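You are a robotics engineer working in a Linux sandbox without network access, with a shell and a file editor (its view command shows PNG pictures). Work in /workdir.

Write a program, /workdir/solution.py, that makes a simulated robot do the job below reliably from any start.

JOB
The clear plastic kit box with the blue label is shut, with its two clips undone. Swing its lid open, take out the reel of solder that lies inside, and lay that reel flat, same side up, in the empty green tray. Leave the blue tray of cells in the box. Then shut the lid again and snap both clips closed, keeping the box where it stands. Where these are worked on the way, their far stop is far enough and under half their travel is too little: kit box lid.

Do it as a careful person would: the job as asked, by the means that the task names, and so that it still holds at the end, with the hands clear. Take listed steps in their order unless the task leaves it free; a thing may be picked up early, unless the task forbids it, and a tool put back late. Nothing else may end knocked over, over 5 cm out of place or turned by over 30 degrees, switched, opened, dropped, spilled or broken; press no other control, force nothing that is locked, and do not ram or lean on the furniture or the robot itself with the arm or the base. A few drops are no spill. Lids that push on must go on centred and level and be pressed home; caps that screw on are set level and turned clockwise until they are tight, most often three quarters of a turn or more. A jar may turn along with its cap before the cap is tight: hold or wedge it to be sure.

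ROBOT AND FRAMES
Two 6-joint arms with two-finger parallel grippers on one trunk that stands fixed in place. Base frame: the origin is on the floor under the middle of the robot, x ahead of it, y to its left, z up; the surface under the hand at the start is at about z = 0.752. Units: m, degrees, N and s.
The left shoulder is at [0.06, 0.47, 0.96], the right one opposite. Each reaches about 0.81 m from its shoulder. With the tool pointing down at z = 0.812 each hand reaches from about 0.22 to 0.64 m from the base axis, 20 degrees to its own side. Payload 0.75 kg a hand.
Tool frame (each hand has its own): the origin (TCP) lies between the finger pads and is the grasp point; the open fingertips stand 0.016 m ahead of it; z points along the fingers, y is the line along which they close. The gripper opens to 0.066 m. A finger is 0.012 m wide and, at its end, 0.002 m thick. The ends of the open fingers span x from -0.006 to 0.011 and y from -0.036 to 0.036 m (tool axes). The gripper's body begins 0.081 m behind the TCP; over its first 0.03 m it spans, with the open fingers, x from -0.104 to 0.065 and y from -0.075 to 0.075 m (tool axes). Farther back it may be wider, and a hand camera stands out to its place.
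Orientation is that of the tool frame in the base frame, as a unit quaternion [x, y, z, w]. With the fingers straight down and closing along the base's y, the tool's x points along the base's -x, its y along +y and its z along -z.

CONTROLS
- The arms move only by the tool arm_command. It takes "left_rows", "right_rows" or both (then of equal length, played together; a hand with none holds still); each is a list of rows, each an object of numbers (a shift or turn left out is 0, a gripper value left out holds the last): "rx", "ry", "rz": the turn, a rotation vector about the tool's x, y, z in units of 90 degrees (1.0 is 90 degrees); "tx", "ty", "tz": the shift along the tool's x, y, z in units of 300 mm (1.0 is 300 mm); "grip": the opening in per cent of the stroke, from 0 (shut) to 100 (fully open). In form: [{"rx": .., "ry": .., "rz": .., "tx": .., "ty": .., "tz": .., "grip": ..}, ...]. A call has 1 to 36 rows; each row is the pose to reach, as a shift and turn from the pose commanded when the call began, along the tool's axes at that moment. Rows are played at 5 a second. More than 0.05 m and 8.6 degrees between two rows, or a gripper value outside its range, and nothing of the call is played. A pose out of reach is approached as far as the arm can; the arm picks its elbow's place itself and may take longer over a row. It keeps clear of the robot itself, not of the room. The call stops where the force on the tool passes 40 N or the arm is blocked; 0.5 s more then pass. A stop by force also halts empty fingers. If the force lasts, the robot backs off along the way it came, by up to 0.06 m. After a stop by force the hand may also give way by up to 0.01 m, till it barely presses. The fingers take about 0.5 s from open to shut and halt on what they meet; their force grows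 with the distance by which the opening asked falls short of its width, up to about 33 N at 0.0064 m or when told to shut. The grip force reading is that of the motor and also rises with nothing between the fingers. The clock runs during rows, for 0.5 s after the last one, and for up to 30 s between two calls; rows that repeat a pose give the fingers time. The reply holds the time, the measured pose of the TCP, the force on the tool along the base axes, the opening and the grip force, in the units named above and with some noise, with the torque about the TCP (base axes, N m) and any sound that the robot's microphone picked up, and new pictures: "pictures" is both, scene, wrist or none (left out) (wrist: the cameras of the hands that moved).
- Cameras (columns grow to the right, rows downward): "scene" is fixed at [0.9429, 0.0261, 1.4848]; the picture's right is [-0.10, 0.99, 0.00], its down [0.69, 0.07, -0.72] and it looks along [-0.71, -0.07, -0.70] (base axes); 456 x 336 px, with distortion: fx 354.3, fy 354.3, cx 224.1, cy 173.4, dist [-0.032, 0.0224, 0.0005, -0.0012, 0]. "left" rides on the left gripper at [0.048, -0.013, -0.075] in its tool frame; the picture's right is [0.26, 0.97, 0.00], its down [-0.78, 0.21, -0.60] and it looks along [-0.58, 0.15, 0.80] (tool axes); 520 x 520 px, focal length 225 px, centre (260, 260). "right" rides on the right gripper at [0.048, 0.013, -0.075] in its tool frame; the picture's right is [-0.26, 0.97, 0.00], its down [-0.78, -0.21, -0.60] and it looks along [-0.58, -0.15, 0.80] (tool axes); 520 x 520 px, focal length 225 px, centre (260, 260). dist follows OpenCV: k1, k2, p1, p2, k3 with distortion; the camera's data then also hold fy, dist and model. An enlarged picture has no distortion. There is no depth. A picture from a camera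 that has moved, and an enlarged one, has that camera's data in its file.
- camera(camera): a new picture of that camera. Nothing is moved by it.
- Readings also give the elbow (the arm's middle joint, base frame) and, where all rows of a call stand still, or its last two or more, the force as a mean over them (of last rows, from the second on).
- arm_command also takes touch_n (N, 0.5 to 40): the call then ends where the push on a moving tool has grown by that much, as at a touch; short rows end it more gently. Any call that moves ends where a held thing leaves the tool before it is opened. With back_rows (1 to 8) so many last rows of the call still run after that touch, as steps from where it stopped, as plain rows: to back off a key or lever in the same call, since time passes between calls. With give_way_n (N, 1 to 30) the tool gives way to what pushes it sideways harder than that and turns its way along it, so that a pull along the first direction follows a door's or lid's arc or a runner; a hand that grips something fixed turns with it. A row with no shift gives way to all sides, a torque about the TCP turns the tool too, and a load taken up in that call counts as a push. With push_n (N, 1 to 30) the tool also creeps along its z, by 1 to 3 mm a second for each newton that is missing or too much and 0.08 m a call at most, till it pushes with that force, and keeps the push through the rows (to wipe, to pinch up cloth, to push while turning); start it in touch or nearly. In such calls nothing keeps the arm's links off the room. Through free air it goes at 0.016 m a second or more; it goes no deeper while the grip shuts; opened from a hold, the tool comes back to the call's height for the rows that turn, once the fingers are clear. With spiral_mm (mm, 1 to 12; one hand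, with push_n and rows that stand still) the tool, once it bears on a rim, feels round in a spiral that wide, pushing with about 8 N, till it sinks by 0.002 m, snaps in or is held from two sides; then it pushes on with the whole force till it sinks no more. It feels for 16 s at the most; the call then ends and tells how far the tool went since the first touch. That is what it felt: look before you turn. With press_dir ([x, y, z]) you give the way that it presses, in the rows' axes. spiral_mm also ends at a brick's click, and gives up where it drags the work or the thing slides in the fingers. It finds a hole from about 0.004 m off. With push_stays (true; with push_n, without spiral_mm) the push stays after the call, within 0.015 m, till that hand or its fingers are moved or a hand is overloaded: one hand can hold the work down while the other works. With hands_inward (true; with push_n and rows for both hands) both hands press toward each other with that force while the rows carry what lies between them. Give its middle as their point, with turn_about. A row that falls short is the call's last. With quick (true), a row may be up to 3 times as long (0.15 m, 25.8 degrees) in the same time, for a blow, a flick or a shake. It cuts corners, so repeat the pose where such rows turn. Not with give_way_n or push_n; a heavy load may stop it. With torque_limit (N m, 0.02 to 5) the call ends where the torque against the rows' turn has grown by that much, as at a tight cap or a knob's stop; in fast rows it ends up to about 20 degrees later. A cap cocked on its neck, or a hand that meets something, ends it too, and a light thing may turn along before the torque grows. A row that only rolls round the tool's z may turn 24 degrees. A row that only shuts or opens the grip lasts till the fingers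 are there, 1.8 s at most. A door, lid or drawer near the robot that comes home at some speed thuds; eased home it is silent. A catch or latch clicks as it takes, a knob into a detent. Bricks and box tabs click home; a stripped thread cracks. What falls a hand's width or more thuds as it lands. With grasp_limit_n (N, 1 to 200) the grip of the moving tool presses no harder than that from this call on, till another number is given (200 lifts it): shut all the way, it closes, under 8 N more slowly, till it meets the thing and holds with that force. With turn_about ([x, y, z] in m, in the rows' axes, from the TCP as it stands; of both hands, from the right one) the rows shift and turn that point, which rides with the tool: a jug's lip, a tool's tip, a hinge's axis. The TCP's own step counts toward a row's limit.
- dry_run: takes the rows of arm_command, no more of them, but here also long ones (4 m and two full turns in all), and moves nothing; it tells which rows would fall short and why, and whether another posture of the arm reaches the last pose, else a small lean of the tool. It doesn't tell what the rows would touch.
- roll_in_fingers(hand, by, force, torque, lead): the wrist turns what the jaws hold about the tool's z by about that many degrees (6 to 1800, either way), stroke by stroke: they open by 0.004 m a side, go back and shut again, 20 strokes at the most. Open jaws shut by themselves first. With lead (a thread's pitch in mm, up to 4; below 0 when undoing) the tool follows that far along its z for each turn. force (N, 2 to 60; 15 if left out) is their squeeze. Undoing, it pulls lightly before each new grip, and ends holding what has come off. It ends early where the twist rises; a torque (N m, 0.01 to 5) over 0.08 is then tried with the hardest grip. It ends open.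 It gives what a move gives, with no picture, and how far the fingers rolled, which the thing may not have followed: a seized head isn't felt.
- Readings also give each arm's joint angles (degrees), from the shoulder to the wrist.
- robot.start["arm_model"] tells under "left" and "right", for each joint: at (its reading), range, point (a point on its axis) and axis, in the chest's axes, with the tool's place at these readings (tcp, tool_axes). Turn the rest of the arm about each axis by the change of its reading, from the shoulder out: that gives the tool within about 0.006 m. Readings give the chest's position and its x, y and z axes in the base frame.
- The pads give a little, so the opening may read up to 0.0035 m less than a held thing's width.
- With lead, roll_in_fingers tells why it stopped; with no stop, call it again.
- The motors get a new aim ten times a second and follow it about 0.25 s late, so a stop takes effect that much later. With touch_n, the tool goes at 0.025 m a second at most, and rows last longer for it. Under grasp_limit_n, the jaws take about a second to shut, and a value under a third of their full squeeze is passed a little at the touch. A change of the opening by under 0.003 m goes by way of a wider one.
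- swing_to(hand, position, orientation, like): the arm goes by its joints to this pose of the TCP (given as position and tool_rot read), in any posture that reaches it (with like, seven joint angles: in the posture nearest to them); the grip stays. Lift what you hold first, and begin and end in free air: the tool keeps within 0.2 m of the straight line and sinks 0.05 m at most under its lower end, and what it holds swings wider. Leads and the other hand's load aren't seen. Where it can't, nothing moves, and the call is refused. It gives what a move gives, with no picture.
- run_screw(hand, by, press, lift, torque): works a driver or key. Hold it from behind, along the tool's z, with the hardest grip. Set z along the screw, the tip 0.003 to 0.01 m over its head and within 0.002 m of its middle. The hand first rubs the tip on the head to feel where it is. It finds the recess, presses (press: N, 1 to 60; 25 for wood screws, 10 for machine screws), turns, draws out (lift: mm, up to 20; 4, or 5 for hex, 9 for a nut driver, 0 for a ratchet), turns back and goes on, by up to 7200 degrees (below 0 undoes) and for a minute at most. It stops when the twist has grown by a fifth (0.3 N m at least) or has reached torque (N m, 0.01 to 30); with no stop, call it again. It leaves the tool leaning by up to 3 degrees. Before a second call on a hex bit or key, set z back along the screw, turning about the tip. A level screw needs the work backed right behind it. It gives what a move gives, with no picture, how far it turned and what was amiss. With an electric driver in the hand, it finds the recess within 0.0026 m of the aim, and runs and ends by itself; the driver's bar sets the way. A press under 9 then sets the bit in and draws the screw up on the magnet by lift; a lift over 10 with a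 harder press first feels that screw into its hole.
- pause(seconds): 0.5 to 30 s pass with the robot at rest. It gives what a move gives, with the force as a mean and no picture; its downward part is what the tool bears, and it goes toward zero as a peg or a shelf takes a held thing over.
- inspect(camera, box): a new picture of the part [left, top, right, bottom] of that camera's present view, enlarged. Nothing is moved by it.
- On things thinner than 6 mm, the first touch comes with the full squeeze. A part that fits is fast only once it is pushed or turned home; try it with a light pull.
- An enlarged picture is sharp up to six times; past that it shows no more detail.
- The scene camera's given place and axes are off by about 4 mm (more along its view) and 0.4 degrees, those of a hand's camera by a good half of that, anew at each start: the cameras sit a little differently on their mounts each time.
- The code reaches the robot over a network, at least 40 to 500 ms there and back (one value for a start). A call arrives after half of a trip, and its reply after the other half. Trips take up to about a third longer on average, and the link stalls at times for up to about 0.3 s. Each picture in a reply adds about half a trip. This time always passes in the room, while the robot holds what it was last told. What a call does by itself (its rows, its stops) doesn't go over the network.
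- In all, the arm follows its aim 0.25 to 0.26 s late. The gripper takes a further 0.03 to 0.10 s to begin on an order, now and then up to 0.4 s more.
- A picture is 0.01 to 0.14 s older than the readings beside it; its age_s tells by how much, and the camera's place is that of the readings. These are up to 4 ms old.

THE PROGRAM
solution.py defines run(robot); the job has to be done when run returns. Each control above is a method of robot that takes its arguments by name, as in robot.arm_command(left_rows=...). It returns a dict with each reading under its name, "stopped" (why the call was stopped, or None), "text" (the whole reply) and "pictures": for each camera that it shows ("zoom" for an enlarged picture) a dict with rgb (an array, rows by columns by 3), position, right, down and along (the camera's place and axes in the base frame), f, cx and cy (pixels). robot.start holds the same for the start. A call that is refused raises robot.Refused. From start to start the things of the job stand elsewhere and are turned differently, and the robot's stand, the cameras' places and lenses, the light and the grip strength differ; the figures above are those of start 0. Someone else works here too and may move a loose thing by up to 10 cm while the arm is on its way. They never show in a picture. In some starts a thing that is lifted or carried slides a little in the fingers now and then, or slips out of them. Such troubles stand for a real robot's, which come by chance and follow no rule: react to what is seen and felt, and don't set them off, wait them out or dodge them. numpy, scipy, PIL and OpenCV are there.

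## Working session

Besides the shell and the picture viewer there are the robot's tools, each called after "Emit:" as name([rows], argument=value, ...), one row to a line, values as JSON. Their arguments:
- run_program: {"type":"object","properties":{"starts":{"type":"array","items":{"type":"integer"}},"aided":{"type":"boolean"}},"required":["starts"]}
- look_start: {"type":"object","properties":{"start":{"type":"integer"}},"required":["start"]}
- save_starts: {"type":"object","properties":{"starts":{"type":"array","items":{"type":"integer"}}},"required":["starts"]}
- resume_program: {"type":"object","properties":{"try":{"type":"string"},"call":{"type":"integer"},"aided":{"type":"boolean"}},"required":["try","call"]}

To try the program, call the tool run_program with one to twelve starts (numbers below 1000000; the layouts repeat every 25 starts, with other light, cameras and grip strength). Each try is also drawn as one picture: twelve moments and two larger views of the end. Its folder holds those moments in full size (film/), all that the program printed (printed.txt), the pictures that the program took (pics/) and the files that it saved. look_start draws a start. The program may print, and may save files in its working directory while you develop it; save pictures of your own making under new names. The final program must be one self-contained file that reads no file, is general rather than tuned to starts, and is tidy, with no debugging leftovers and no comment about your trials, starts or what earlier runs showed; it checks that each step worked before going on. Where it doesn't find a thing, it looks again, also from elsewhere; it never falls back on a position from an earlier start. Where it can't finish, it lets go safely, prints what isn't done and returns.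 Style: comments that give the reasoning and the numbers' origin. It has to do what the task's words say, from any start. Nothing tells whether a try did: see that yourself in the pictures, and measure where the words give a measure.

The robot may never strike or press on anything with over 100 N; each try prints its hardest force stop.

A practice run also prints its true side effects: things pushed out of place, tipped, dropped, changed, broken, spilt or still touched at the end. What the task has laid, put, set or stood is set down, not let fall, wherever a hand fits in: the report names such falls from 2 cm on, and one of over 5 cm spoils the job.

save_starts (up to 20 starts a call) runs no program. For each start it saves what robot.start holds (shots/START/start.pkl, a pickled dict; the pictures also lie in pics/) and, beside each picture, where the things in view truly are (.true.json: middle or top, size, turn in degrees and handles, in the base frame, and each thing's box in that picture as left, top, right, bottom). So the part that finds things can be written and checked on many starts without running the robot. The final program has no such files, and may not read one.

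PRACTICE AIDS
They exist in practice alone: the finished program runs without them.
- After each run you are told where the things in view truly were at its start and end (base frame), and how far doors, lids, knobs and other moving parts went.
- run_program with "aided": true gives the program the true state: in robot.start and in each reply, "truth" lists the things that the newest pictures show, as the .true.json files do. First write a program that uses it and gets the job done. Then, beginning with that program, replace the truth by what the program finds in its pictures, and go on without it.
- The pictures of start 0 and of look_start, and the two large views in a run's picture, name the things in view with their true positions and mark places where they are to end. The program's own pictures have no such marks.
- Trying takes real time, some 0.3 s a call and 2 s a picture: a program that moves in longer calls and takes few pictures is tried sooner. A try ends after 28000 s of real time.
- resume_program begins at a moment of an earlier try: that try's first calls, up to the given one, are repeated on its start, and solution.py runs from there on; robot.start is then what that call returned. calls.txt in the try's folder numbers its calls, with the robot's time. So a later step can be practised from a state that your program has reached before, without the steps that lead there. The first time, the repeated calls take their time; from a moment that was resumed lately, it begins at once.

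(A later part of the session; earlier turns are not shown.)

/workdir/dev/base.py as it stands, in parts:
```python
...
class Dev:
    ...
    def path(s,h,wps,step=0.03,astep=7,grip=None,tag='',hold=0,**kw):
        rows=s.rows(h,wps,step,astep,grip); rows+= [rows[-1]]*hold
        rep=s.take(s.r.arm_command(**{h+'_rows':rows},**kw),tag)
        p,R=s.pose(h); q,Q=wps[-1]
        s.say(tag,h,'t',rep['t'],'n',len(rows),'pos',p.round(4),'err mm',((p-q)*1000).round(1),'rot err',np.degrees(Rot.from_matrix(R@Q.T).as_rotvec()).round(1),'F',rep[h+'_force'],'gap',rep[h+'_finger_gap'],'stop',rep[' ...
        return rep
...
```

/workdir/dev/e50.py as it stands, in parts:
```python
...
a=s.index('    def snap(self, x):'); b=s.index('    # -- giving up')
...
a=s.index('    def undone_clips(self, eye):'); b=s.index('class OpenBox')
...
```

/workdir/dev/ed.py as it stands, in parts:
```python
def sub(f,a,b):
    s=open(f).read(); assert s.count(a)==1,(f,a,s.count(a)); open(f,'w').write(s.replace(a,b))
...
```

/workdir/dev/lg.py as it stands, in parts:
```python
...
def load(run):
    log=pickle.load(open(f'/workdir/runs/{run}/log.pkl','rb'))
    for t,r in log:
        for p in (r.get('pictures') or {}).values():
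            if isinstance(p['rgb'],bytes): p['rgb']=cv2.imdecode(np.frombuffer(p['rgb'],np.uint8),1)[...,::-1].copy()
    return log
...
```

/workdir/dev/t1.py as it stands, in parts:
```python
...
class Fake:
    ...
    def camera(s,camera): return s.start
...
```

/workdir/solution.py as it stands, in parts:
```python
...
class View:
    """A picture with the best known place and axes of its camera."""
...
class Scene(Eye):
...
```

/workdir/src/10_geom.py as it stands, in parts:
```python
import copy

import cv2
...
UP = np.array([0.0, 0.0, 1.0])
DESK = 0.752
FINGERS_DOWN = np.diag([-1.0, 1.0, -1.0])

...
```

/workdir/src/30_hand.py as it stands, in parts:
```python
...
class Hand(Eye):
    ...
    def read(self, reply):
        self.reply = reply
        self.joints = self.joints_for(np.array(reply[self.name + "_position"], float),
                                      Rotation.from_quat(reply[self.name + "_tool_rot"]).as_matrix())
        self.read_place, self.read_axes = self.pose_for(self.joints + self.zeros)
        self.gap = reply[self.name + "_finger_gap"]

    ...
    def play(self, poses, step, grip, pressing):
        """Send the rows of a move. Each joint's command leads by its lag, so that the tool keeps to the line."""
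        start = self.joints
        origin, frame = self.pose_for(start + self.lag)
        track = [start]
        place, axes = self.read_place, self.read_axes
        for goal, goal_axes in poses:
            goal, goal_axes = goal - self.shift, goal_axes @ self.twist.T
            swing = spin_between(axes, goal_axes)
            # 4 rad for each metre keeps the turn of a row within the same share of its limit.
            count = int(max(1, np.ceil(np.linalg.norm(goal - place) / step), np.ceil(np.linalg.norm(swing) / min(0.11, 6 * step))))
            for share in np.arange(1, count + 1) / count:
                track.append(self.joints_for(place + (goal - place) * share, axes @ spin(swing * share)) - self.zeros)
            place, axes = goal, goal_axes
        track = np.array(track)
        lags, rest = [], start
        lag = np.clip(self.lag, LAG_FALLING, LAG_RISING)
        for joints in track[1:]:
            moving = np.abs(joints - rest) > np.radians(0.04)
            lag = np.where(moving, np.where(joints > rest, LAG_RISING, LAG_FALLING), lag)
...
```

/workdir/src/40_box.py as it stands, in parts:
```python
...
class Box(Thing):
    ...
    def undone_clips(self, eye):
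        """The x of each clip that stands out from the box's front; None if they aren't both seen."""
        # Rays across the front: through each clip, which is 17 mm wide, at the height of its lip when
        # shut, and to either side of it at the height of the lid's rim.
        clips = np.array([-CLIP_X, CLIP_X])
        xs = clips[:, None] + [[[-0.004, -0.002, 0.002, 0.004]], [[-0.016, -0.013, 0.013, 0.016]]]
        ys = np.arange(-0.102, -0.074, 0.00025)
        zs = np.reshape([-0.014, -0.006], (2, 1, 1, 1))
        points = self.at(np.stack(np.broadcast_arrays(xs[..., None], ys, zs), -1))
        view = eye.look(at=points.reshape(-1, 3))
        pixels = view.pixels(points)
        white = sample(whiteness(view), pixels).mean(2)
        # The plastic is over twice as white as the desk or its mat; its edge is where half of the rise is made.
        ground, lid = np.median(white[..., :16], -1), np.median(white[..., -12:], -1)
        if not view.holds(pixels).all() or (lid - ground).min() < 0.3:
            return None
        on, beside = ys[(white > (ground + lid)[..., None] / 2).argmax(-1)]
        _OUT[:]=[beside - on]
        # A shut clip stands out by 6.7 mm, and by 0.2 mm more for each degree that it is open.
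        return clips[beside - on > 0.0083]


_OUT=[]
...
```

```bash
cd /workdir; cat src/50_job.py
```

```text
# ---------------------------------------------------------------- the job

# The point of the pads that holds the reel's upper flange; the tips then reach 14 mm below it.
PINCH = np.array([0.0045, 0.0, 0.0])
# The box's rim stands 35 mm over the reel's foot. Carrying just over it keeps any fall short.
CARRY = 0.046
# The fingers taper by 23 degrees. At this lean their back stands nearly upright: the tip folds a
# clip down on its way past, and the back then presses on its lip, however deep the tip has gone.
SNAP_LEAN = 30


class Job:
    def __init__(self, robot):
        self.robot = robot
        self.scene = Scene(robot)
        self.left, self.right = Hand(robot, "left"), Hand(robot, "right")
        self.box = self.tray = self.at_lid = None
        self.source = self.goal = None      # the carrying hand's poses at the two ends of the reel's way

    # -- poses at the box

    def finger_at(self, hand, point, lean, gap=FULL_GAP):
        """The pose that has the lower fingertip at a point of the box's frame.

        Each hand leans in from its own side, one finger over the other, so that the lower one
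        lies flat like a spatula and the camera sees the label between the two.
        """
        axes = turn("xz", -hand.side * lean, self.box.yaw) @ FINGERS_DOWN
        return self.box.at(point) - axes @ (FINGERTIP + [0, hand.side * gap / 2, 0]), axes

    def on_arc(self, hand, angle, out=0.0):
        """The pose that bears the lid at this angle, or lies so far out from there."""
        # The right finger goes under a clip, which reaches from 163 to 177 mm from the hinge: deeper
        # in, it would catch on the lid's skirt. The left bears the lid's top between the clips, 2 cm
        # inside its edge, on which the tip could catch or off which it could slip.
        x, radius = (0.0, 0.140 + out) if hand is self.left else (-CLIP_X, 0.168 + out)
        y, z = radius * np.cos(np.radians(angle)), radius * np.sin(np.radians(angle))
        # Low down, a lean of over 65 degrees would bring the gripper's rail onto the desk.
        return self.finger_at(hand, HINGE + [x, -y, z], np.interp(z, [-0.01, 0.01, 0.04, 0.07], [65, 69, 78, 85]))

    def sweep(self, hand, first, last, step=0.015, out=0.0):
        angles = np.linspace(first, last, 2 + int(abs(last - first) / 10))
        hand.move(*[self.on_arc(hand, angle, out) for angle in angles[1:]], step=step)

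    def park(self, hand):
        hand.move(self.finger_at(hand, [0, hand.side * 0.23, 0.15], 45))

    # -- looking

    def search(self, finder, hands):
        """Look with the scene camera; failing that, with free hands from several places."""
        found = finder(self.scene)
        for x, heading in ((0.28, 25), (0.40, 25), (0.48, 0), (0.33, 60)):
            for hand in hands:
                if found:
                    return found
                hand.move((np.array([x, hand.side * 0.2, 1.02]), aim(-hand.side * heading, 10)), grip=FULL_GAP)
                # The move may also have cleared the scene camera's view.
                found = finder(self.scene) or finder(hand)
        return found

    def locate(self, kind, hands):
        thing = self.search(lambda eye: find(kind, eye), hands)
        if not thing:
            raise Trouble(f"no camera finds the {kind.__name__.lower()}")
        return thing

    def has_moved(self, thing):
        """A hand can't tell a shift of a thing from its own error, but the fixed camera can, to 2 mm."""
        now = register(self.scene, thing, loose=True)
        return now is not None and np.linalg.norm(now.place - thing.place) > 0.008

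    def sight(self, hand, point, lean, gap=FULL_GAP, loose=False, again=False):
        """Go to a pose near the work and lay the label on its picture there, as register does."""
        # Should the label not show from the first place, it may from 2 cm higher and farther back.
        for offset in ([0, 0, 0], [-0.01, hand.side * 0.01, 0.02]):
            hand.move(self.finger_at(hand, np.add(point, offset), lean, gap), grip=gap)
            box = register(hand, self.box, loose, again)
            if box:
                self.box = box
                return True
        return False

    # -- the lid

    def reach_clip(self):
        """Bring the right finger before a clip and the left behind the lid. False if the box isn't as found."""
        left, right = self.left, self.right
        views = {left: [0, 0.15, 0.08], right: [-CLIP_X, -0.125, 0.05]}
        for hand, point in views.items():
            hand.move(self.finger_at(hand, np.add(point, [0, hand.side * 0.04, 0.1]), 45),
                      self.finger_at(hand, point, 65), grip=FULL_GAP)
            hand.calibrate()
        if not all(self.sight(hand, point, 65) for hand, point in views.items()) or self.has_moved(self.box):
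            return False
        # The hinge's friction holds the lid between about 77 and 96 degrees; past that it falls open.
        left.move(self.on_arc(left, 135), self.on_arc(left, 116))
        # The clip's end is at y = -95 mm and its hook at z = -10 mm.
        before = [-CLIP_X, -0.110, -0.019]
        if not self.sight(right, before, 65, again=True):
            return False
        right.settle(*self.finger_at(right, before, 65), step=0.01)
        self.at_lid = [(hand, hand.sightings[-1]) for hand in (left, right)]
        return True

    def lift_lid(self):
        """Lift the lid past its balance with the right finger, so that it comes to lie on the left one."""
        right = self.right
        right.move(self.on_arc(right, -4), self.on_arc(right, 4), step=0.006)
        self.sweep(right, 4, 102)
        # The finger leaves outward: drawn straight back, it would wedge on the skirt and take the lid along.
        right.move(self.on_arc(right, 106, out=0.004), self.on_arc(right, 108, out=0.014), step=0.003)
        right.move(self.on_arc(right, 100, out=0.03), self.on_arc(right, 70, out=0.04))

    def tip_lid(self):
        """Push a lid that was left standing over onto the left finger, by the edge of its skirt."""
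        left, right = self.left, self.right
        self.recall_hands()
        left.move(self.on_arc(left, 135), self.on_arc(left, 116))
        right.move(self.on_arc(right, 55), self.on_arc(right, 62, out=-0.012))
        self.sweep(right, 62, 101, step=0.008, out=-0.012)
        self.sweep(right, 101, 62, out=-0.012)

    def lower_lid(self):
        """Let the lid down backward on the left finger, and see whether it lies open."""
        left = self.left
        self.park(self.right)
        self.sweep(left, 116, 178)
        self.sweep(left, 178, 190, step=0.005)
        left.move(self.on_arc(left, 187, out=0.052), step=0.008)
        left.move(self.finger_at(left, [0, 0.30, 0.07], 55))
        self.park(left)
        return self.lies_open()

    def open_lid(self):
        left, right = self.left, self.right
        for _ in range(4):
            self.box = self.locate(Box, (left, right))
            if not self.reach_clip():
                for hand in (right, left):
                    hand.move((hand.place + [0, hand.side * 0.03, 0.06], hand.axes))
                    self.park(hand)
                    # What a hand has learnt from a box that was moved is wrong.
                    hand.learn([])
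                continue
            self.lift_lid()
            if self.lower_lid():
                return
            # A lid that slipped off the finger has either fallen shut again or stands upright.
            if not find(Box, self.scene):
                self.tip_lid()
                if self.lower_lid():
                    return
        raise Trouble("the lid isn't seen to lie open")

    def recall_hands(self):
        for hand, sighting in self.at_lid:
            hand.go_by(sighting)

    def lies_open(self):
        """Look for the label's back. Only the fixed camera can tell a shift of the box from its own error."""
        opened = OpenBox(self.box.place, self.box.yaw)
        box = self.search(lambda eye: register(eye, opened, loose=eye is self.scene), [self.left])
        if box:
            self.box = Box(box.place, box.yaw)
        return box is not None

    def shut_lid(self):
        left, right = self.left, self.right
        if not self.lies_open():
            raise Trouble("the open lid isn't seen")
        self.recall_hands()
        # At 190 degrees the finger is midway between the lid and the desk; should it miss, it goes lower.
        for low in (190, 193, 195):
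            left.move(self.finger_at(left, [0, 0.30, 0.07], 55), self.on_arc(left, low - 3, out=0.052))
            left.move(self.on_arc(left, low), step=0.008)
            # The lid is 3 degrees thick and falls from 77; the rest is room, or the fingers would wrench the box.
            right.move(self.on_arc(right, 62))
            self.sweep(left, low, 73)
            left.move(self.on_arc(left, 110, out=0.02))
            # Without the lid on it, the right finger would come down inside the box.
            opened = register(self.scene, OpenBox(self.box.place, self.box.yaw), loose=True)
            if opened:
                self.box = Box(opened.place, opened.yaw)
                continue
            self.sweep(right, 62, 6)
            right.move(self.on_arc(right, -4), step=0.002)
            right.move(self.finger_at(right, [-CLIP_X, -0.11, -0.019], 65), step=0.01)
            # The label fits only where the lid lies shut.
            if self.sight(right, [-CLIP_X, -0.125, 0.05], 65, loose=True, again=True):
                return
            self.park(right)
            self.park(left)
            shut = register(self.scene, self.box, loose=True)
            if shut:
                self.box = shut
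                return
        raise Trouble("the lid isn't seen to lie shut")

    # -- the reel

    def carrier(self):
        """The hand nearest to the tray, and the lean that takes it there with the elbow still bent by 45 degrees."""
        distance, hand = min(((np.linalg.norm((self.tray.place - h.shoulder)[:2]), h)
                              for h in (self.left, self.right)), key=lambda pair: pair[0])
        spare = (distance - (UPPER_ARM + FOREARM) * np.cos(np.radians(45 / 2))) / WRIST
        # Past 40 degrees the hand's camera would come down on the box's rim.
        return hand, float(np.clip(np.degrees(np.arcsin(np.clip(spare, 0, 1))), 22, 40))

    def finger_room(self, top, axes):
        """How far the open fingers keep from the walls of the box and the tray; 1 cm is plenty."""
        fingers = top + 0.04 * np.outer([-1, 1], axes[:, 1])
        room = 0.01
        for thing, sides in ((self.box, BOX_SIDES), (self.tray, Tray.SIDES)):
            past = (np.abs(thing.local(fingers)[:, :2]) - np.array(sides) / 2).max(1)
            inside = (np.abs(thing.local(top)[:2]) < np.array(sides) / 2).all()
            room = min(room, (-past if inside else past).min() - 0.003)
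        return room

    def grip_pose(self, hand, top, lean, other_end=None):
        """The pose for a reel at this place; None if it is out of reach.

        The heading is chosen for the arm's ease, also on the way to the other end of the carry, and for
        the fingers' room. A degree of ease is worth a millimetre of room, and 30 degrees of turning.
        """
        def merit(heading):
            axes = aim(heading, lean)
            place = top - axes @ PINCH
            poses, turning = [(place, axes), (place - 0.11 * axes[:, 2], axes)], 0
            if other_end:
                swing = spin_between(axes, other_end[1])
                poses += [(place + (other_end[0] - place) * share + CARRY * UP, axes @ spin(swing * share))
                          for share in (0, 0.2, 0.4, 0.6, 0.8)]
                turning = np.degrees(np.linalg.norm(swing))
            ease = min(hand.ease(*pose) for pose in poses)
            return (min(ease, 15) + 0.1 * min(ease, 30) + 1000 * self.finger_room(top, axes) - turning / 30
                    if ease > 0 else -np.inf)

        heading = max(-hand.side * np.arange(-60, 121, 5), key=merit)
        axes = aim(heading, lean)
        return (top - axes @ PINCH, axes) if np.isfinite(merit(heading)) else None

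    def set_down_pose(self, hand, lean, other_end=None):
        # Should the reach need it, a reel let down on its edge from up to 12 degrees settles flat.
        for more in (0, 4, 8, 12):
            pose = self.grip_pose(hand, np.r_[self.tray.place[:2], REEL_TOP], lean + more, other_end)
            if pose:
                return pose
        return None

    def survey(self, hand, lean, near):
        """Choose the pose that will set the reel down, and correct the empty hand by the tray in that posture."""
        self.goal = self.set_down_pose(hand, lean)
        if not self.goal:
            raise Trouble("the tray stands out of reach")
        source = self.grip_pose(hand, np.r_[near[:2], REEL_TOP], lean, self.goal)
        place, axes = self.goal = self.set_down_pose(hand, lean, source) or self.goal
        # The camera looks 36 degrees farther ahead than the fingers point: stand short, to see the near wall.
        for back, short in ((0.09, 0.035), (0.13, 0.06)):
            hand.move((place - back * axes[:, 2] - short * ahead_of(axes), axes), grip=FULL_GAP)
            if register(hand, self.tray, loose=False):
                if not self.has_moved(self.tray):
                    return True
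                hand.learn(hand.sightings[:-1])
                break
        return False

    def look_for_reel(self, hand, lean, near):
        pose = self.grip_pose(hand, np.r_[near[:2], REEL_TOP], lean, self.goal)
        if pose:
            hand.move((pose[0] - 0.13 * pose[1][:, 2], pose[1]), grip=FULL_GAP)
        reel = find_reel(hand, near, 0.07, self.box)
        if not reel:
            self.park(hand)
            reel = self.search(lambda eye: find_reel(eye, near, 0.2, self.box), (hand, self.other(hand)))
        if not reel:
            raise Trouble("no camera finds the reel lying flat")
        return reel

    def pick(self, hand, reel, lean):
        """Close in on the reel by looks from ever nearer, grip it and lift it. False if it isn't held."""
        for back in (0.10, 0.04, 0.04, 0.04):
            pose = self.grip_pose(hand, reel.top, lean, self.goal)
            if not pose:
                raise Trouble("the reel lies out of reach")
            axes = pose[1]
            hand.move((pose[0] - back * axes[:, 2], axes), grip=FULL_GAP)
            was, reel = reel, find_reel(hand, reel.top, 0.04, self.box)
            if not reel:
                return False
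            if back < 0.1 and np.linalg.norm(reel.top - was.top) < 0.008:
                break
        place = reel.top - axes @ PINCH
        hand.settle(place, axes, step=0.008)
        hand.set_gap(0.0)
        self.source = (place, axes)
        if hand.holds_reel():
            hand.move((place + CARRY * UP, axes), step=0.01)
        return hand.holds_reel()

    def lay(self, hand, lean):
        """Carry the reel to the tray and set it down there. False if it was lost or had to be put back."""
        confirmed = False
        for _ in range(4):
            place, axes = self.goal
            # From 25 mm short of the tray's middle, two of its sides show past the reel to the hand as well.
            hand.move((place + CARRY * UP - 0.025 * ahead_of(axes), axes), step=0.02)
            tray = (register(self.scene, self.tray, loose=True)
                    or register(hand, self.tray, loose=True, again=True, sides=2))
            if not hand.holds_reel():
                return False
            off = tray.place - self.tray.place if tray else np.zeros(3)
            if (tray or confirmed) and np.linalg.norm(off) < 0.012:
                self.tray = tray or self.tray
                # The tray's rim is 12 mm lower than the box's.
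                hand.settle(place + off + (CARRY - 0.01) * UP, axes, step=0.01)
                return self.release(hand, place + off, axes)
            # Go back, out of the fixed camera's way, and see where the tray stands now.
            hand.move((self.source[0] + CARRY * UP, self.source[1]), step=0.02)
            was, self.tray = self.tray, self.locate(Tray, [self.other(hand)])
            confirmed = np.linalg.norm(self.tray.place - was.place) < 0.008
            self.goal = self.set_down_pose(hand, lean, self.source)
            if not (self.goal and hand.holds_reel()):
                break
        self.put_back(hand)
        return False

    def put_back(self, hand):
        place, axes = self.source
        hand.move((np.r_[hand.place[:2], place[2] + CARRY], hand.axes), (place + CARRY * UP, axes), step=0.02)
        self.release(hand, place, axes)

    def release(self, hand, place, axes):
        # Aiming 3 mm too deep makes sure that the reel rests before the fingers open, by 5 mm a side.
        hand.move((place - 0.003 * UP, axes), step=0.005)
        held = hand.holds_reel()
        hand.set_gap(0.061)
        hand.move((place + 0.04 * UP, axes), step=0.01)
        return held

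    def lies_in_tray(self, hand):
        hand.move((self.tray.place - 0.11 * hand.axes[:, 2], hand.axes), grip=FULL_GAP)
        reel = find_reel(hand, self.tray.place, 0.05, self.box)
        self.tray = register(hand, self.tray, loose=True) or self.locate(Tray, [hand])
        # On the rim, the reel would lie 20 mm too high or some 20 degrees aslant.
        return (reel is not None and reel.tilt < 10 and abs(reel.top[2] - REEL_TOP) < 0.008
                and np.all(np.abs(self.tray.local(reel.top)[:2]) < np.array(Tray.SIDES) / 2 - REEL_RADIUS + 0.003))

    def other(self, hand):
        return self.right if hand is self.left else self.left

    def move_reel(self):
        near = self.box.place
        for _ in range(6):
            self.tray = self.locate(Tray, (self.left, self.right))
            hand, lean = self.carrier()
            done = False
            if self.survey(hand, lean, near):
                reel = self.look_for_reel(hand, lean, near)
                done = self.pick(hand, reel, lean) and self.lay(hand, lean) and self.lies_in_tray(hand)
                near = hand.place
            hand.move((hand.place + 0.03 * UP, hand.axes), grip=FULL_GAP)
            self.park(hand)
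            if done:
                return
        raise Trouble("the reel isn't seen to lie flat in the tray")

    # -- the clips

    def snap(self, x, hold):
        """Fold a clip down and press it home while the left hand holds the lid and the box. True at a click.

        hold is how far the left hand aims below the lid.
        """
        left, right = self.left, self.right
        # Beside the label, in line with the push. The arm gives about 1 mm a newton upward and half
        # of that forward; the aim allows for both, or the fingertip would drag the box along.
        spot = np.array([1.35 * x, 0, 0])
        left.settle(*self.finger_at(left, spot + 0.016 * UP, 45, 0))
        left.move(self.finger_at(left, spot + hold * np.array([-0.23, 0.46, -1]), 45, 0), step=0.006, pressing=True)
        clicked = False
        if self.sight(right, [-0.012, -0.095, 0.045], SNAP_LEAN, 0, loose=True, again=True):
            # The tip lands midway between the clip's hinge, at y = -82 mm, and its end, at -95 mm.
            right.settle(*self.finger_at(right, [x, -0.089, 0.01], SNAP_LEAN, 0), step=0.015)
            # The shut clip's lip lies at y = -87 mm; the rest of the way is for the arm's give.
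            for y in (-0.089, -0.086, -0.083, -0.080):
                reply = right.move(self.finger_at(right, [x, y, -0.021], SNAP_LEAN, 0), step=0.004, pressing=True)
                clicked = "click" in str(reply.get("heard"))
                if clicked:
                    break
            right.move(*[self.finger_at(right, [x, -0.107, z], SNAP_LEAN, 0) for z in (-0.02, 0.02)], step=0.012)
        left.move(self.finger_at(left, spot + 0.03 * UP, 45, 0), step=0.012)
        return clicked

    def undone_clips(self):
        """Look straight down along the box's front, between the open fingers."""
        for x in (-0.01, -0.025):
            if self.sight(self.right, [x, -0.094, 0.07], 20, loose=True, again=True):
                undone = self.box.undone_clips(self.right)
                if undone is not None:
                    return undone
        raise Trouble("the clips can't be seen")

    def snap_clips(self):
        undone = [-CLIP_X, CLIP_X]
        for attempt, hold in enumerate((0.015, 0.02, 0.02, 0.02)):
            if not self.sight(self.left, [0, 0.08, 0.06], 45, 0, loose=True, again=True):
                raise Trouble("the left hand doesn't see the label")
            silent = [x for x in undone if not self.snap(x, hold)]
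            self.park(self.left)
            # A clip that made no sound is pressed once more, even if it looks shut.
            undone = sorted({*self.undone_clips(), *(silent if attempt == 0 else [])})
            self.park(self.right)
            if not undone:
                return
        raise Trouble("a clip isn't seen to stay shut")

    # -- giving up

    def let_go(self, hand):
        """Put the reel back if it is held, draw the fingers out along their own line, and park."""
        if hand.holds_reel() and self.source:
            self.put_back(hand)
        if self.box:
            hand.move((hand.place - 0.05 * hand.axes[:, 2], hand.axes), step=0.01)
            self.park(hand)


def run(robot):
    job = Job(robot)
    steps = [("open the lid", job.open_lid), ("lay the reel in the tray", job.move_reel),
             ("shut the lid", job.shut_lid), ("snap the clips", job.snap_clips)]
    try:
        while steps:
            steps[0][1]()
            steps.pop(0)
    except (Trouble, robot.Refused) as why:
        print(f"Stopped: {why}. Not done: {', '.join(name for name, _ in steps)}.")
        for hand in (job.right, job.left):
            try:
                job.let_go(hand)
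            except (Trouble, robot.Refused) as why:
                print(f"The {hand.name} hand stays where it is: {why}.")
```

```bash
cd /workdir; cat dev/rec.py; cat dev/sum.py; cat dev/nt.sh; cat dev/ed.py; ls runs | tail -5
```

```text
# ======== development wrapper
import pickle, traceback, sys
def note(*a):
    print(*[np.round(x,4) if isinstance(x,(np.ndarray,float)) else x for x in a],file=open('notes.txt','a'))
class Rec:
    def __init__(s,robot):
        s._r=robot; s.start=robot.start; s.Refused=robot.Refused; s.log=[('start',robot.start)]; s.truth={}; s.tag=''; s.n=0; s._t(robot.start); s.cases=[]; s.stops=0
    def _t(s,rep):
        for t in (rep.get('truth') or []): s.truth[t['name']]=t
    def __getattr__(s,name):
        f=getattr(s._r,name)
        def g(**kw):
            rep=f(**kw); s._t(rep); s.n+=1
            fr=sys._getframe(1); names=[]
            while fr and fr.f_code.co_name not in('run','_run'):
                if fr.f_code.co_name not in('g','play','<lambda>'): names.append(fr.f_code.co_name)
                fr=fr.f_back
            tag=s.tag or '/'.join(names[::-1])
            rep=dict(rep); rep['_call']=(s.n,name,kw); s.log.append((tag,rep))
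            if name=='arm_command':
                for h in('left','right'):
                    if h+'_rows' in kw: note('  #%d'%s.n,tag,h[0],'t',rep['t'],'n',len(kw[h+'_rows']),rep[h+'_position'],'F',rep[h+'_force'],'gap',rep[h+'_finger_gap'],'q',np.round(rep[h+'_joint angles']).astype(int)[[3,4,5,6]],[t.get('now') for t in (rep.get('truth') or []) if 'kit box ' in t['name']])
                if rep['stopped'] or rep.get('heard'): note('!',s.n,tag[-30:],rep.get('heard') or '',(rep['stopped'] or '')[:90])
            return rep
        return g
    def state(s,msg=''):
        s.camera(camera='scene'); T=s.truth; G=lambda n,k:T.get(n,{}).get(k)
        note(msg,'lid',G('kit box lid','now'),[T[k]['now'] for k in sorted(T) if 'clip' in k],'box',G('clear kit box','centre')[:2],G('clear kit box','yaw'),'reel',G('reel of solder','centre'),G('reel of solder','tilt'))
def fmt(x):
    if isinstance(x,Thing): return '%s %s %.1f'%(type(x).__name__,x.place[:2].round(4),x.yaw)
    if isinstance(x,Reel): return 'Reel %s tilt %.1f'%(x.top.round(4),x.tilt)
    if isinstance(x,Hand): return '%s[%s %s]'%(x.name[0],(x.shift*1000).round(1),np.degrees(x.zeros).round(1))
    if isinstance(x,Eye): return 'scene'
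    return str(x) if isinstance(x,(bool,np.bool_,type(None),np.ndarray)) else ''
def spy(f,state=False):
    def g(*a,**k):
        eye=[x for x in a if isinstance(x,Eye)]
        pre=dict(shift=eye[0].shift,twist=eye[0].twist,mount=eye[0].mount,name=eye[0].name,zeros=getattr(eye[0],'zeros',None)) if eye else {}
        if eye: p0,a0,rp,ra=eye[0].place,eye[0].axes,None,None
        out=f(*a,**k)
        if eye and isinstance(eye[0],Hand) and f.__name__=='register' and out:
            note('  surprise',eye[0].name[0],(1000*(eye[0].place-p0-out.place+a[1].place)).round(0),np.degrees(spin_between(a0,eye[0].axes)).round(1),k)
        if eye and isinstance(eye[0],Hand): rp,ra=eye[0].pose_for(eye[0].joints+pre['zeros'])
        elif eye: rp,ra=eye[0].read_place,eye[0].read_axes
        if eye and f.__name__ in('register','find_reel','undone_clips'):
            plain=lambda x: (type(x).__name__,x.place,x.yaw) if isinstance(x,Thing) else None if isinstance(x,Eye) else x
            _R[0].cases.append(dict(pre,f=f.__name__,n=_R[0].n,args=[plain(x) for x in a],kw=k,read_place=rp,read_axes=ra,out=fmt(out)))
        note('>',_R[0].n,f.__name__,*[fmt(x) if f.__name__=='register' else x.name for x in eye],'->',fmt(out))
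        if state and _R[0].truth: _R[0].state('   T')
        return out
    return g
_R=[]
for _n in('register','find_reel'): globals()[_n]=spy(globals()[_n])
Box.undone_clips=spy(Box.undone_clips)
for _n in('open_lid','shut_lid','pick','lay','snap'): setattr(Job,_n,spy(getattr(Job,_n),True))
Job.lies_in_tray=spy(Job.lies_in_tray)
_run=run
def run(robot):
    r=Rec(robot); _R[:]=[r]
    try: _run(r)
    except Exception:
        note(traceback.format_exc()); raise
    finally:
        def pack(rep):
            rep=dict(rep); rep['pictures']={c:dict(p,rgb=cv2.imencode('.jpg',np.ascontiguousarray(np.asarray(p['rgb'],np.uint8)[...,::-1]),[1,98,cv2.IMWRITE_JPEG_SAMPLING_FACTOR,cv2.IMWRITE_JPEG_SAMPLING_FACTOR_444])[1].tobytes()) for c,p in (rep.get('pictures') or {}).items()}
            return rep
        pickle.dump([(t,pack(x)) for t,x in r.log],open('log.pkl','wb')); pickle.dump(r.cases,open('cases.pkl','wb'))
"compact outcome of aided runs"
import sys; sys.path.insert(0,'/workdir/dev')
from lg import *
for d in sorted(glob.glob('/workdir/runs/'+sys.argv[1]+'*')):
    log=pickle.load(open(d+'/log.pkl','rb')); T={}; T0={}
    for t,r in log:
        for x in r.get('truth') or []:
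            if 'centre' in x: T[x['name']]=x; T0.setdefault(x['name'],x)
    c=lambda D,n: np.array(D[n]['centre']) if n in D else np.full(3,np.nan)
    H=[(r['_call'][0],t.split('/')[0],str(r['heard'])[:30]) for t,r in log[1:] if r.get('heard') and not('click' in str(r['heard']) and 'snap' in t)]
    S=[(r['_call'][0],t[-25:]) for t,r in log[1:] if r.get('stopped')]
    print(d.split('/')[-1],'n',len(log),'box',np.round(1000*(c(T,'clear kit box')-c(T0,'clear kit box'))[:2]),'reel',np.round(1000*(c(T,'reel of solder')-c(T,'parts tray'))),'tray',np.round(1000*(c(T,'parts tray')-c(T0,'parts tray'))[:2]),[T[k]['now'] for k in sorted(T) if 'kit box ' in k],H,S,open(d+'/printed.txt').read()[:100])
for d in /workdir/runs/$1*; do echo "== $(basename $d) $(cat $d/printed.txt | head -3)"; grep -v '^  #' $d/notes.txt | grep -E "${2:-.}" | sed 's/  */ /g' | cut -c1-${3:-140}; done
def sub(f,a,b):
    s=open(f).read(); assert s.count(a)==1,(f,a,s.count(a)); open(f,'w').write(s.replace(a,b))
def between(f,a,b,new):
    s=open(f).read(); i=s.index(a); j=s.index(b,i) if b else len(s); open(f,'w').write(s[:i]+new+s[j:])
G,C,H,B,J=['/workdir/src/'+x for x in('10_geom.py','20_cam.py','30_hand.py','40_box.py','50_job.py')]
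035_start34
035_start35
035_start36
035_start37
035_start38
```

```bash
cd /workdir; cp -r src dev/src_backup_$(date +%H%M); python3 - <<'E'
import glob,json
import numpy as np
rows=[]
for f in sorted(glob.glob('shots/*/pics/*scene*.true.json')):
    T=json.load(open(f))
    T=T if isinstance(T,list) else T.get('things',T)
    d={t['name']:t for t in T}
    rows.append((f.split('/')[1],d.get('clear kit box',{}).get('centre'),d.get('clear kit box',{}).get('yaw'),d.get('parts tray',{}).get('centre')))
for r in rows: print(r)
E
python3 -m pycodestyle --version; python3 -m pyflakes --version; head -c 300 src/20_cam.py; tail -c 100 src/10_geom.py | od -c | tail -4
```

```text
('0', [0.325, 0.009, 0.769], 0.0, None)
('1', [0.375, 0.158, 0.769], 0.0, None)
('10', [0.375, 0.009, 0.769], 0.0, None)
('11', [0.325, 0.109, 0.769], 0.0, [0.561, 0.154, 0.764])
('12', [0.425, 0.009, 0.769], 0.0, [0.629, 0.07, 0.764])
('13', [0.425, -0.042, 0.769], 0.0, [0.602, -0.103, 0.764])
('14', [0.325, -0.091, 0.769], 0.0, [0.586, -0.057, 0.764])
('15', [0.375, -0.041, 0.769], 0.0, [0.562, -0.04, 0.764])
('16', [0.325, 0.008, 0.769], 0.0, [0.568, 0.045, 0.764])
('17', [0.325, 0.109, 0.769], 0.0, None)
('18', [0.325, 0.009, 0.769], 0.0, None)
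('19', [0.375, 0.008, 0.769], 0.0, [0.512, -0.142, 0.764])
('2', [0.375, 0.009, 0.769], 0.0, None)
('20', [0.325, 0.109, 0.769], 0.0, None)
('21', [0.325, 0.009, 0.769], 0.0, None)
('22', [0.325, 0.009, 0.769], 0.0, None)
('23', [0.375, 0.009, 0.769], 0.0, None)
('24', [0.375, -0.091, 0.769], 0.0, None)
('3', [0.375, -0.042, 0.769], 0.0, None)
('4', [0.325, 0.108, 0.769], 0.0, None)
('5', [0.325, -0.042, 0.769], 0.0, [0.543, -0.021, 0.764])
('6', [0.325, -0.042, 0.769], 0.0, None)
('7', [0.375, -0.041, 0.769], 0.0, None)
('8', [0.325, -0.092, 0.769], 0.0, [0.555, -0.023, 0.764])
('9', [0.375, 0.009, 0.769], 0.0, None)

# ---------------------------------------------------------------- pictures

class View:
    """A picture with the best known place and axes of its camera."""

    def __init__(self, picture, place=None, axes=None):
        self.rgb = np.asarray(picture["rgb"], np.float32)
        self.size = np.ar0000100   ,       0   ]       /       n   p   .   l   i   n   a   l   g
0000120   .   n   o   r   m   (   a   x   e   s   [   :   2   ,       2
0000140   ]   )  \n  \n
0000144
python3.13: No module named pycodestyle
python3.13: No module named pyflakes
```

```bash
cd /workdir; python3 - <<'E'
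import sys; sys.path.insert(0,'dev')
from ed import *
sub(B,"        _OUT[:]=[beside - on]\n","")
sub(B,"_OUT=[]\n","")
sub(G,"import copy\n",'''"""Open the kit box, lay its reel of solder in the green tray, shut the lid and snap both clips.

The fixed camera finds the box by its blue label and the tray by its colour. The arms' readings
are off by centimetres, so before each contact a hand lays the known outline of one of the two on
its own picture, and corrects itself by that. One finger swings the lid past its balance and a
finger of the other hand lets it down, so that it never falls. Each step is looked at before the
next begins, and is done again if it hasn't worked.
"""
import copy
''')
sub(G,"DESK = 0.752\n","DESK = 0.752    # the desk's height, as the task gives it\n")
sub(H,'''            # 4 rad for each metre keeps the turn of a row within the same share of its limit.
            count = int(max(1, np.ceil(np.linalg.norm(goal - place) / step), np.ceil(np.linalg.norm(swing) / min(0.11, 6 * step))))
''','''            # A row may turn 0.15 rad, of which the lag takes some; short rows turn less as well.
            rows_needed = max(np.linalg.norm(goal - place) / step, np.linalg.norm(swing) / min(0.11, 6 * step))
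            count = max(1, int(np.ceil(rows_needed)))
''')
E
cat src/*.py > /tmp/final.py; awk 'length>120{print FILENAME": "FNR": "length}' /tmp/final.py
python3 - <<'E'
import ast,re
s=open('/tmp/final.py').read()
t=ast.parse(s)
names=[]
for n in ast.walk(t):
    if isinstance(n,(ast.FunctionDef,ast.ClassDef)): names.append(n.name)
for n in t.body:
    if isinstance(n,ast.Assign):
        for x in ast.walk(n.targets[0]):
            if isinstance(x,ast.Name): names.append(x.id)
for n in sorted(set(names)):
    if len(re.findall(r'\b'+n+r'\b',s))<2: print('unused',n)
# unused locals / args
for f in ast.walk(t):
    if isinstance(f,ast.FunctionDef):
        st={x.id for x in ast.walk(f) if isinstance(x,ast.Name) and isinstance(x.ctx,ast.Store)}|{a.arg for a in f.args.args}
        ld={x.id for x in ast.walk(f) if isinstance(x,ast.Name) and isinstance(x.ctx,ast.Load)}
        u=st-ld-{'_','self'}
        if u: print(f.name,u)
for m in re.finditer(r'\n+# -{20,}.*',s): print(len(m.group())-len(m.group().lstrip('\n')),m.group().strip()[-20:])
E
```

```text
/tmp/final.py: 398: 121
unused run
edges {'camera'}
edges {'camera'}
3 ----------- geometry
3 ----------- pictures
2 ------------- a hand
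3 the box and the tray
3 ----------- the reel
3 ------------ the job
```

```bash
cd /workdir; sed -n 398p /tmp/final.py; grep -n "self.robot" src/50_job.py; grep -n "self.source\b" src/50_job.py | head -3; sed -n '/def calibrate/,/^$/p' src/30_hand.py | head -4
```

```text
        views = [View(reply["pictures"][self.name]) for reply in (self.robot.start, self.robot.camera(camera=self.name))]
16:        self.robot = robot
20:        self.source = self.goal = None      # the carrying hand's poses at the two ends of the reel's way
298:        self.source = (place, axes)
321:            hand.move((self.source[0] + CARRY * UP, self.source[1]), step=0.02)
    def calibrate(self):
        """Find how the camera sits on the hand from the open fingers, dark against any ground."""
        views = [View(reply["pictures"][self.name]) for reply in (self.robot.start, self.robot.camera(camera=self.name))]
        channels = [view.brightness() for view in views]
```

```bash
cd /workdir; python3 - <<'E'
import sys; sys.path.insert(0,'dev')
from ed import *
sub(H,'''        views = [View(reply["pictures"][self.name]) for reply in (self.robot.start, self.robot.camera(camera=self.name))]
''','''        replies = (self.robot.start, self.robot.camera(camera=self.name))
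        views = [View(reply["pictures"][self.name]) for reply in replies]
''')
sub(J,'''        self.robot = robot
        self.scene = Scene(robot)
''','''        self.scene = Scene(robot)
''')
s=open(H).read(); open(H,'w').write('\n'+s)
E
cat src/*.py > solution.py; python3 -c "import ast;ast.parse(open('/workdir/solution.py').read())"; awk 'length>120' solution.py; grep -n -i -E "truth|_OUT|debug|trial|start [0-9]|earlier|todo" solution.py; wc solution.py; cp solution.py dev/final_v1.py
```

```text
390:    def finger_outline(self, gap):
402:        points = self.finger_outline(FULL_GAP)
 1140  6856 54912 solution.py
```

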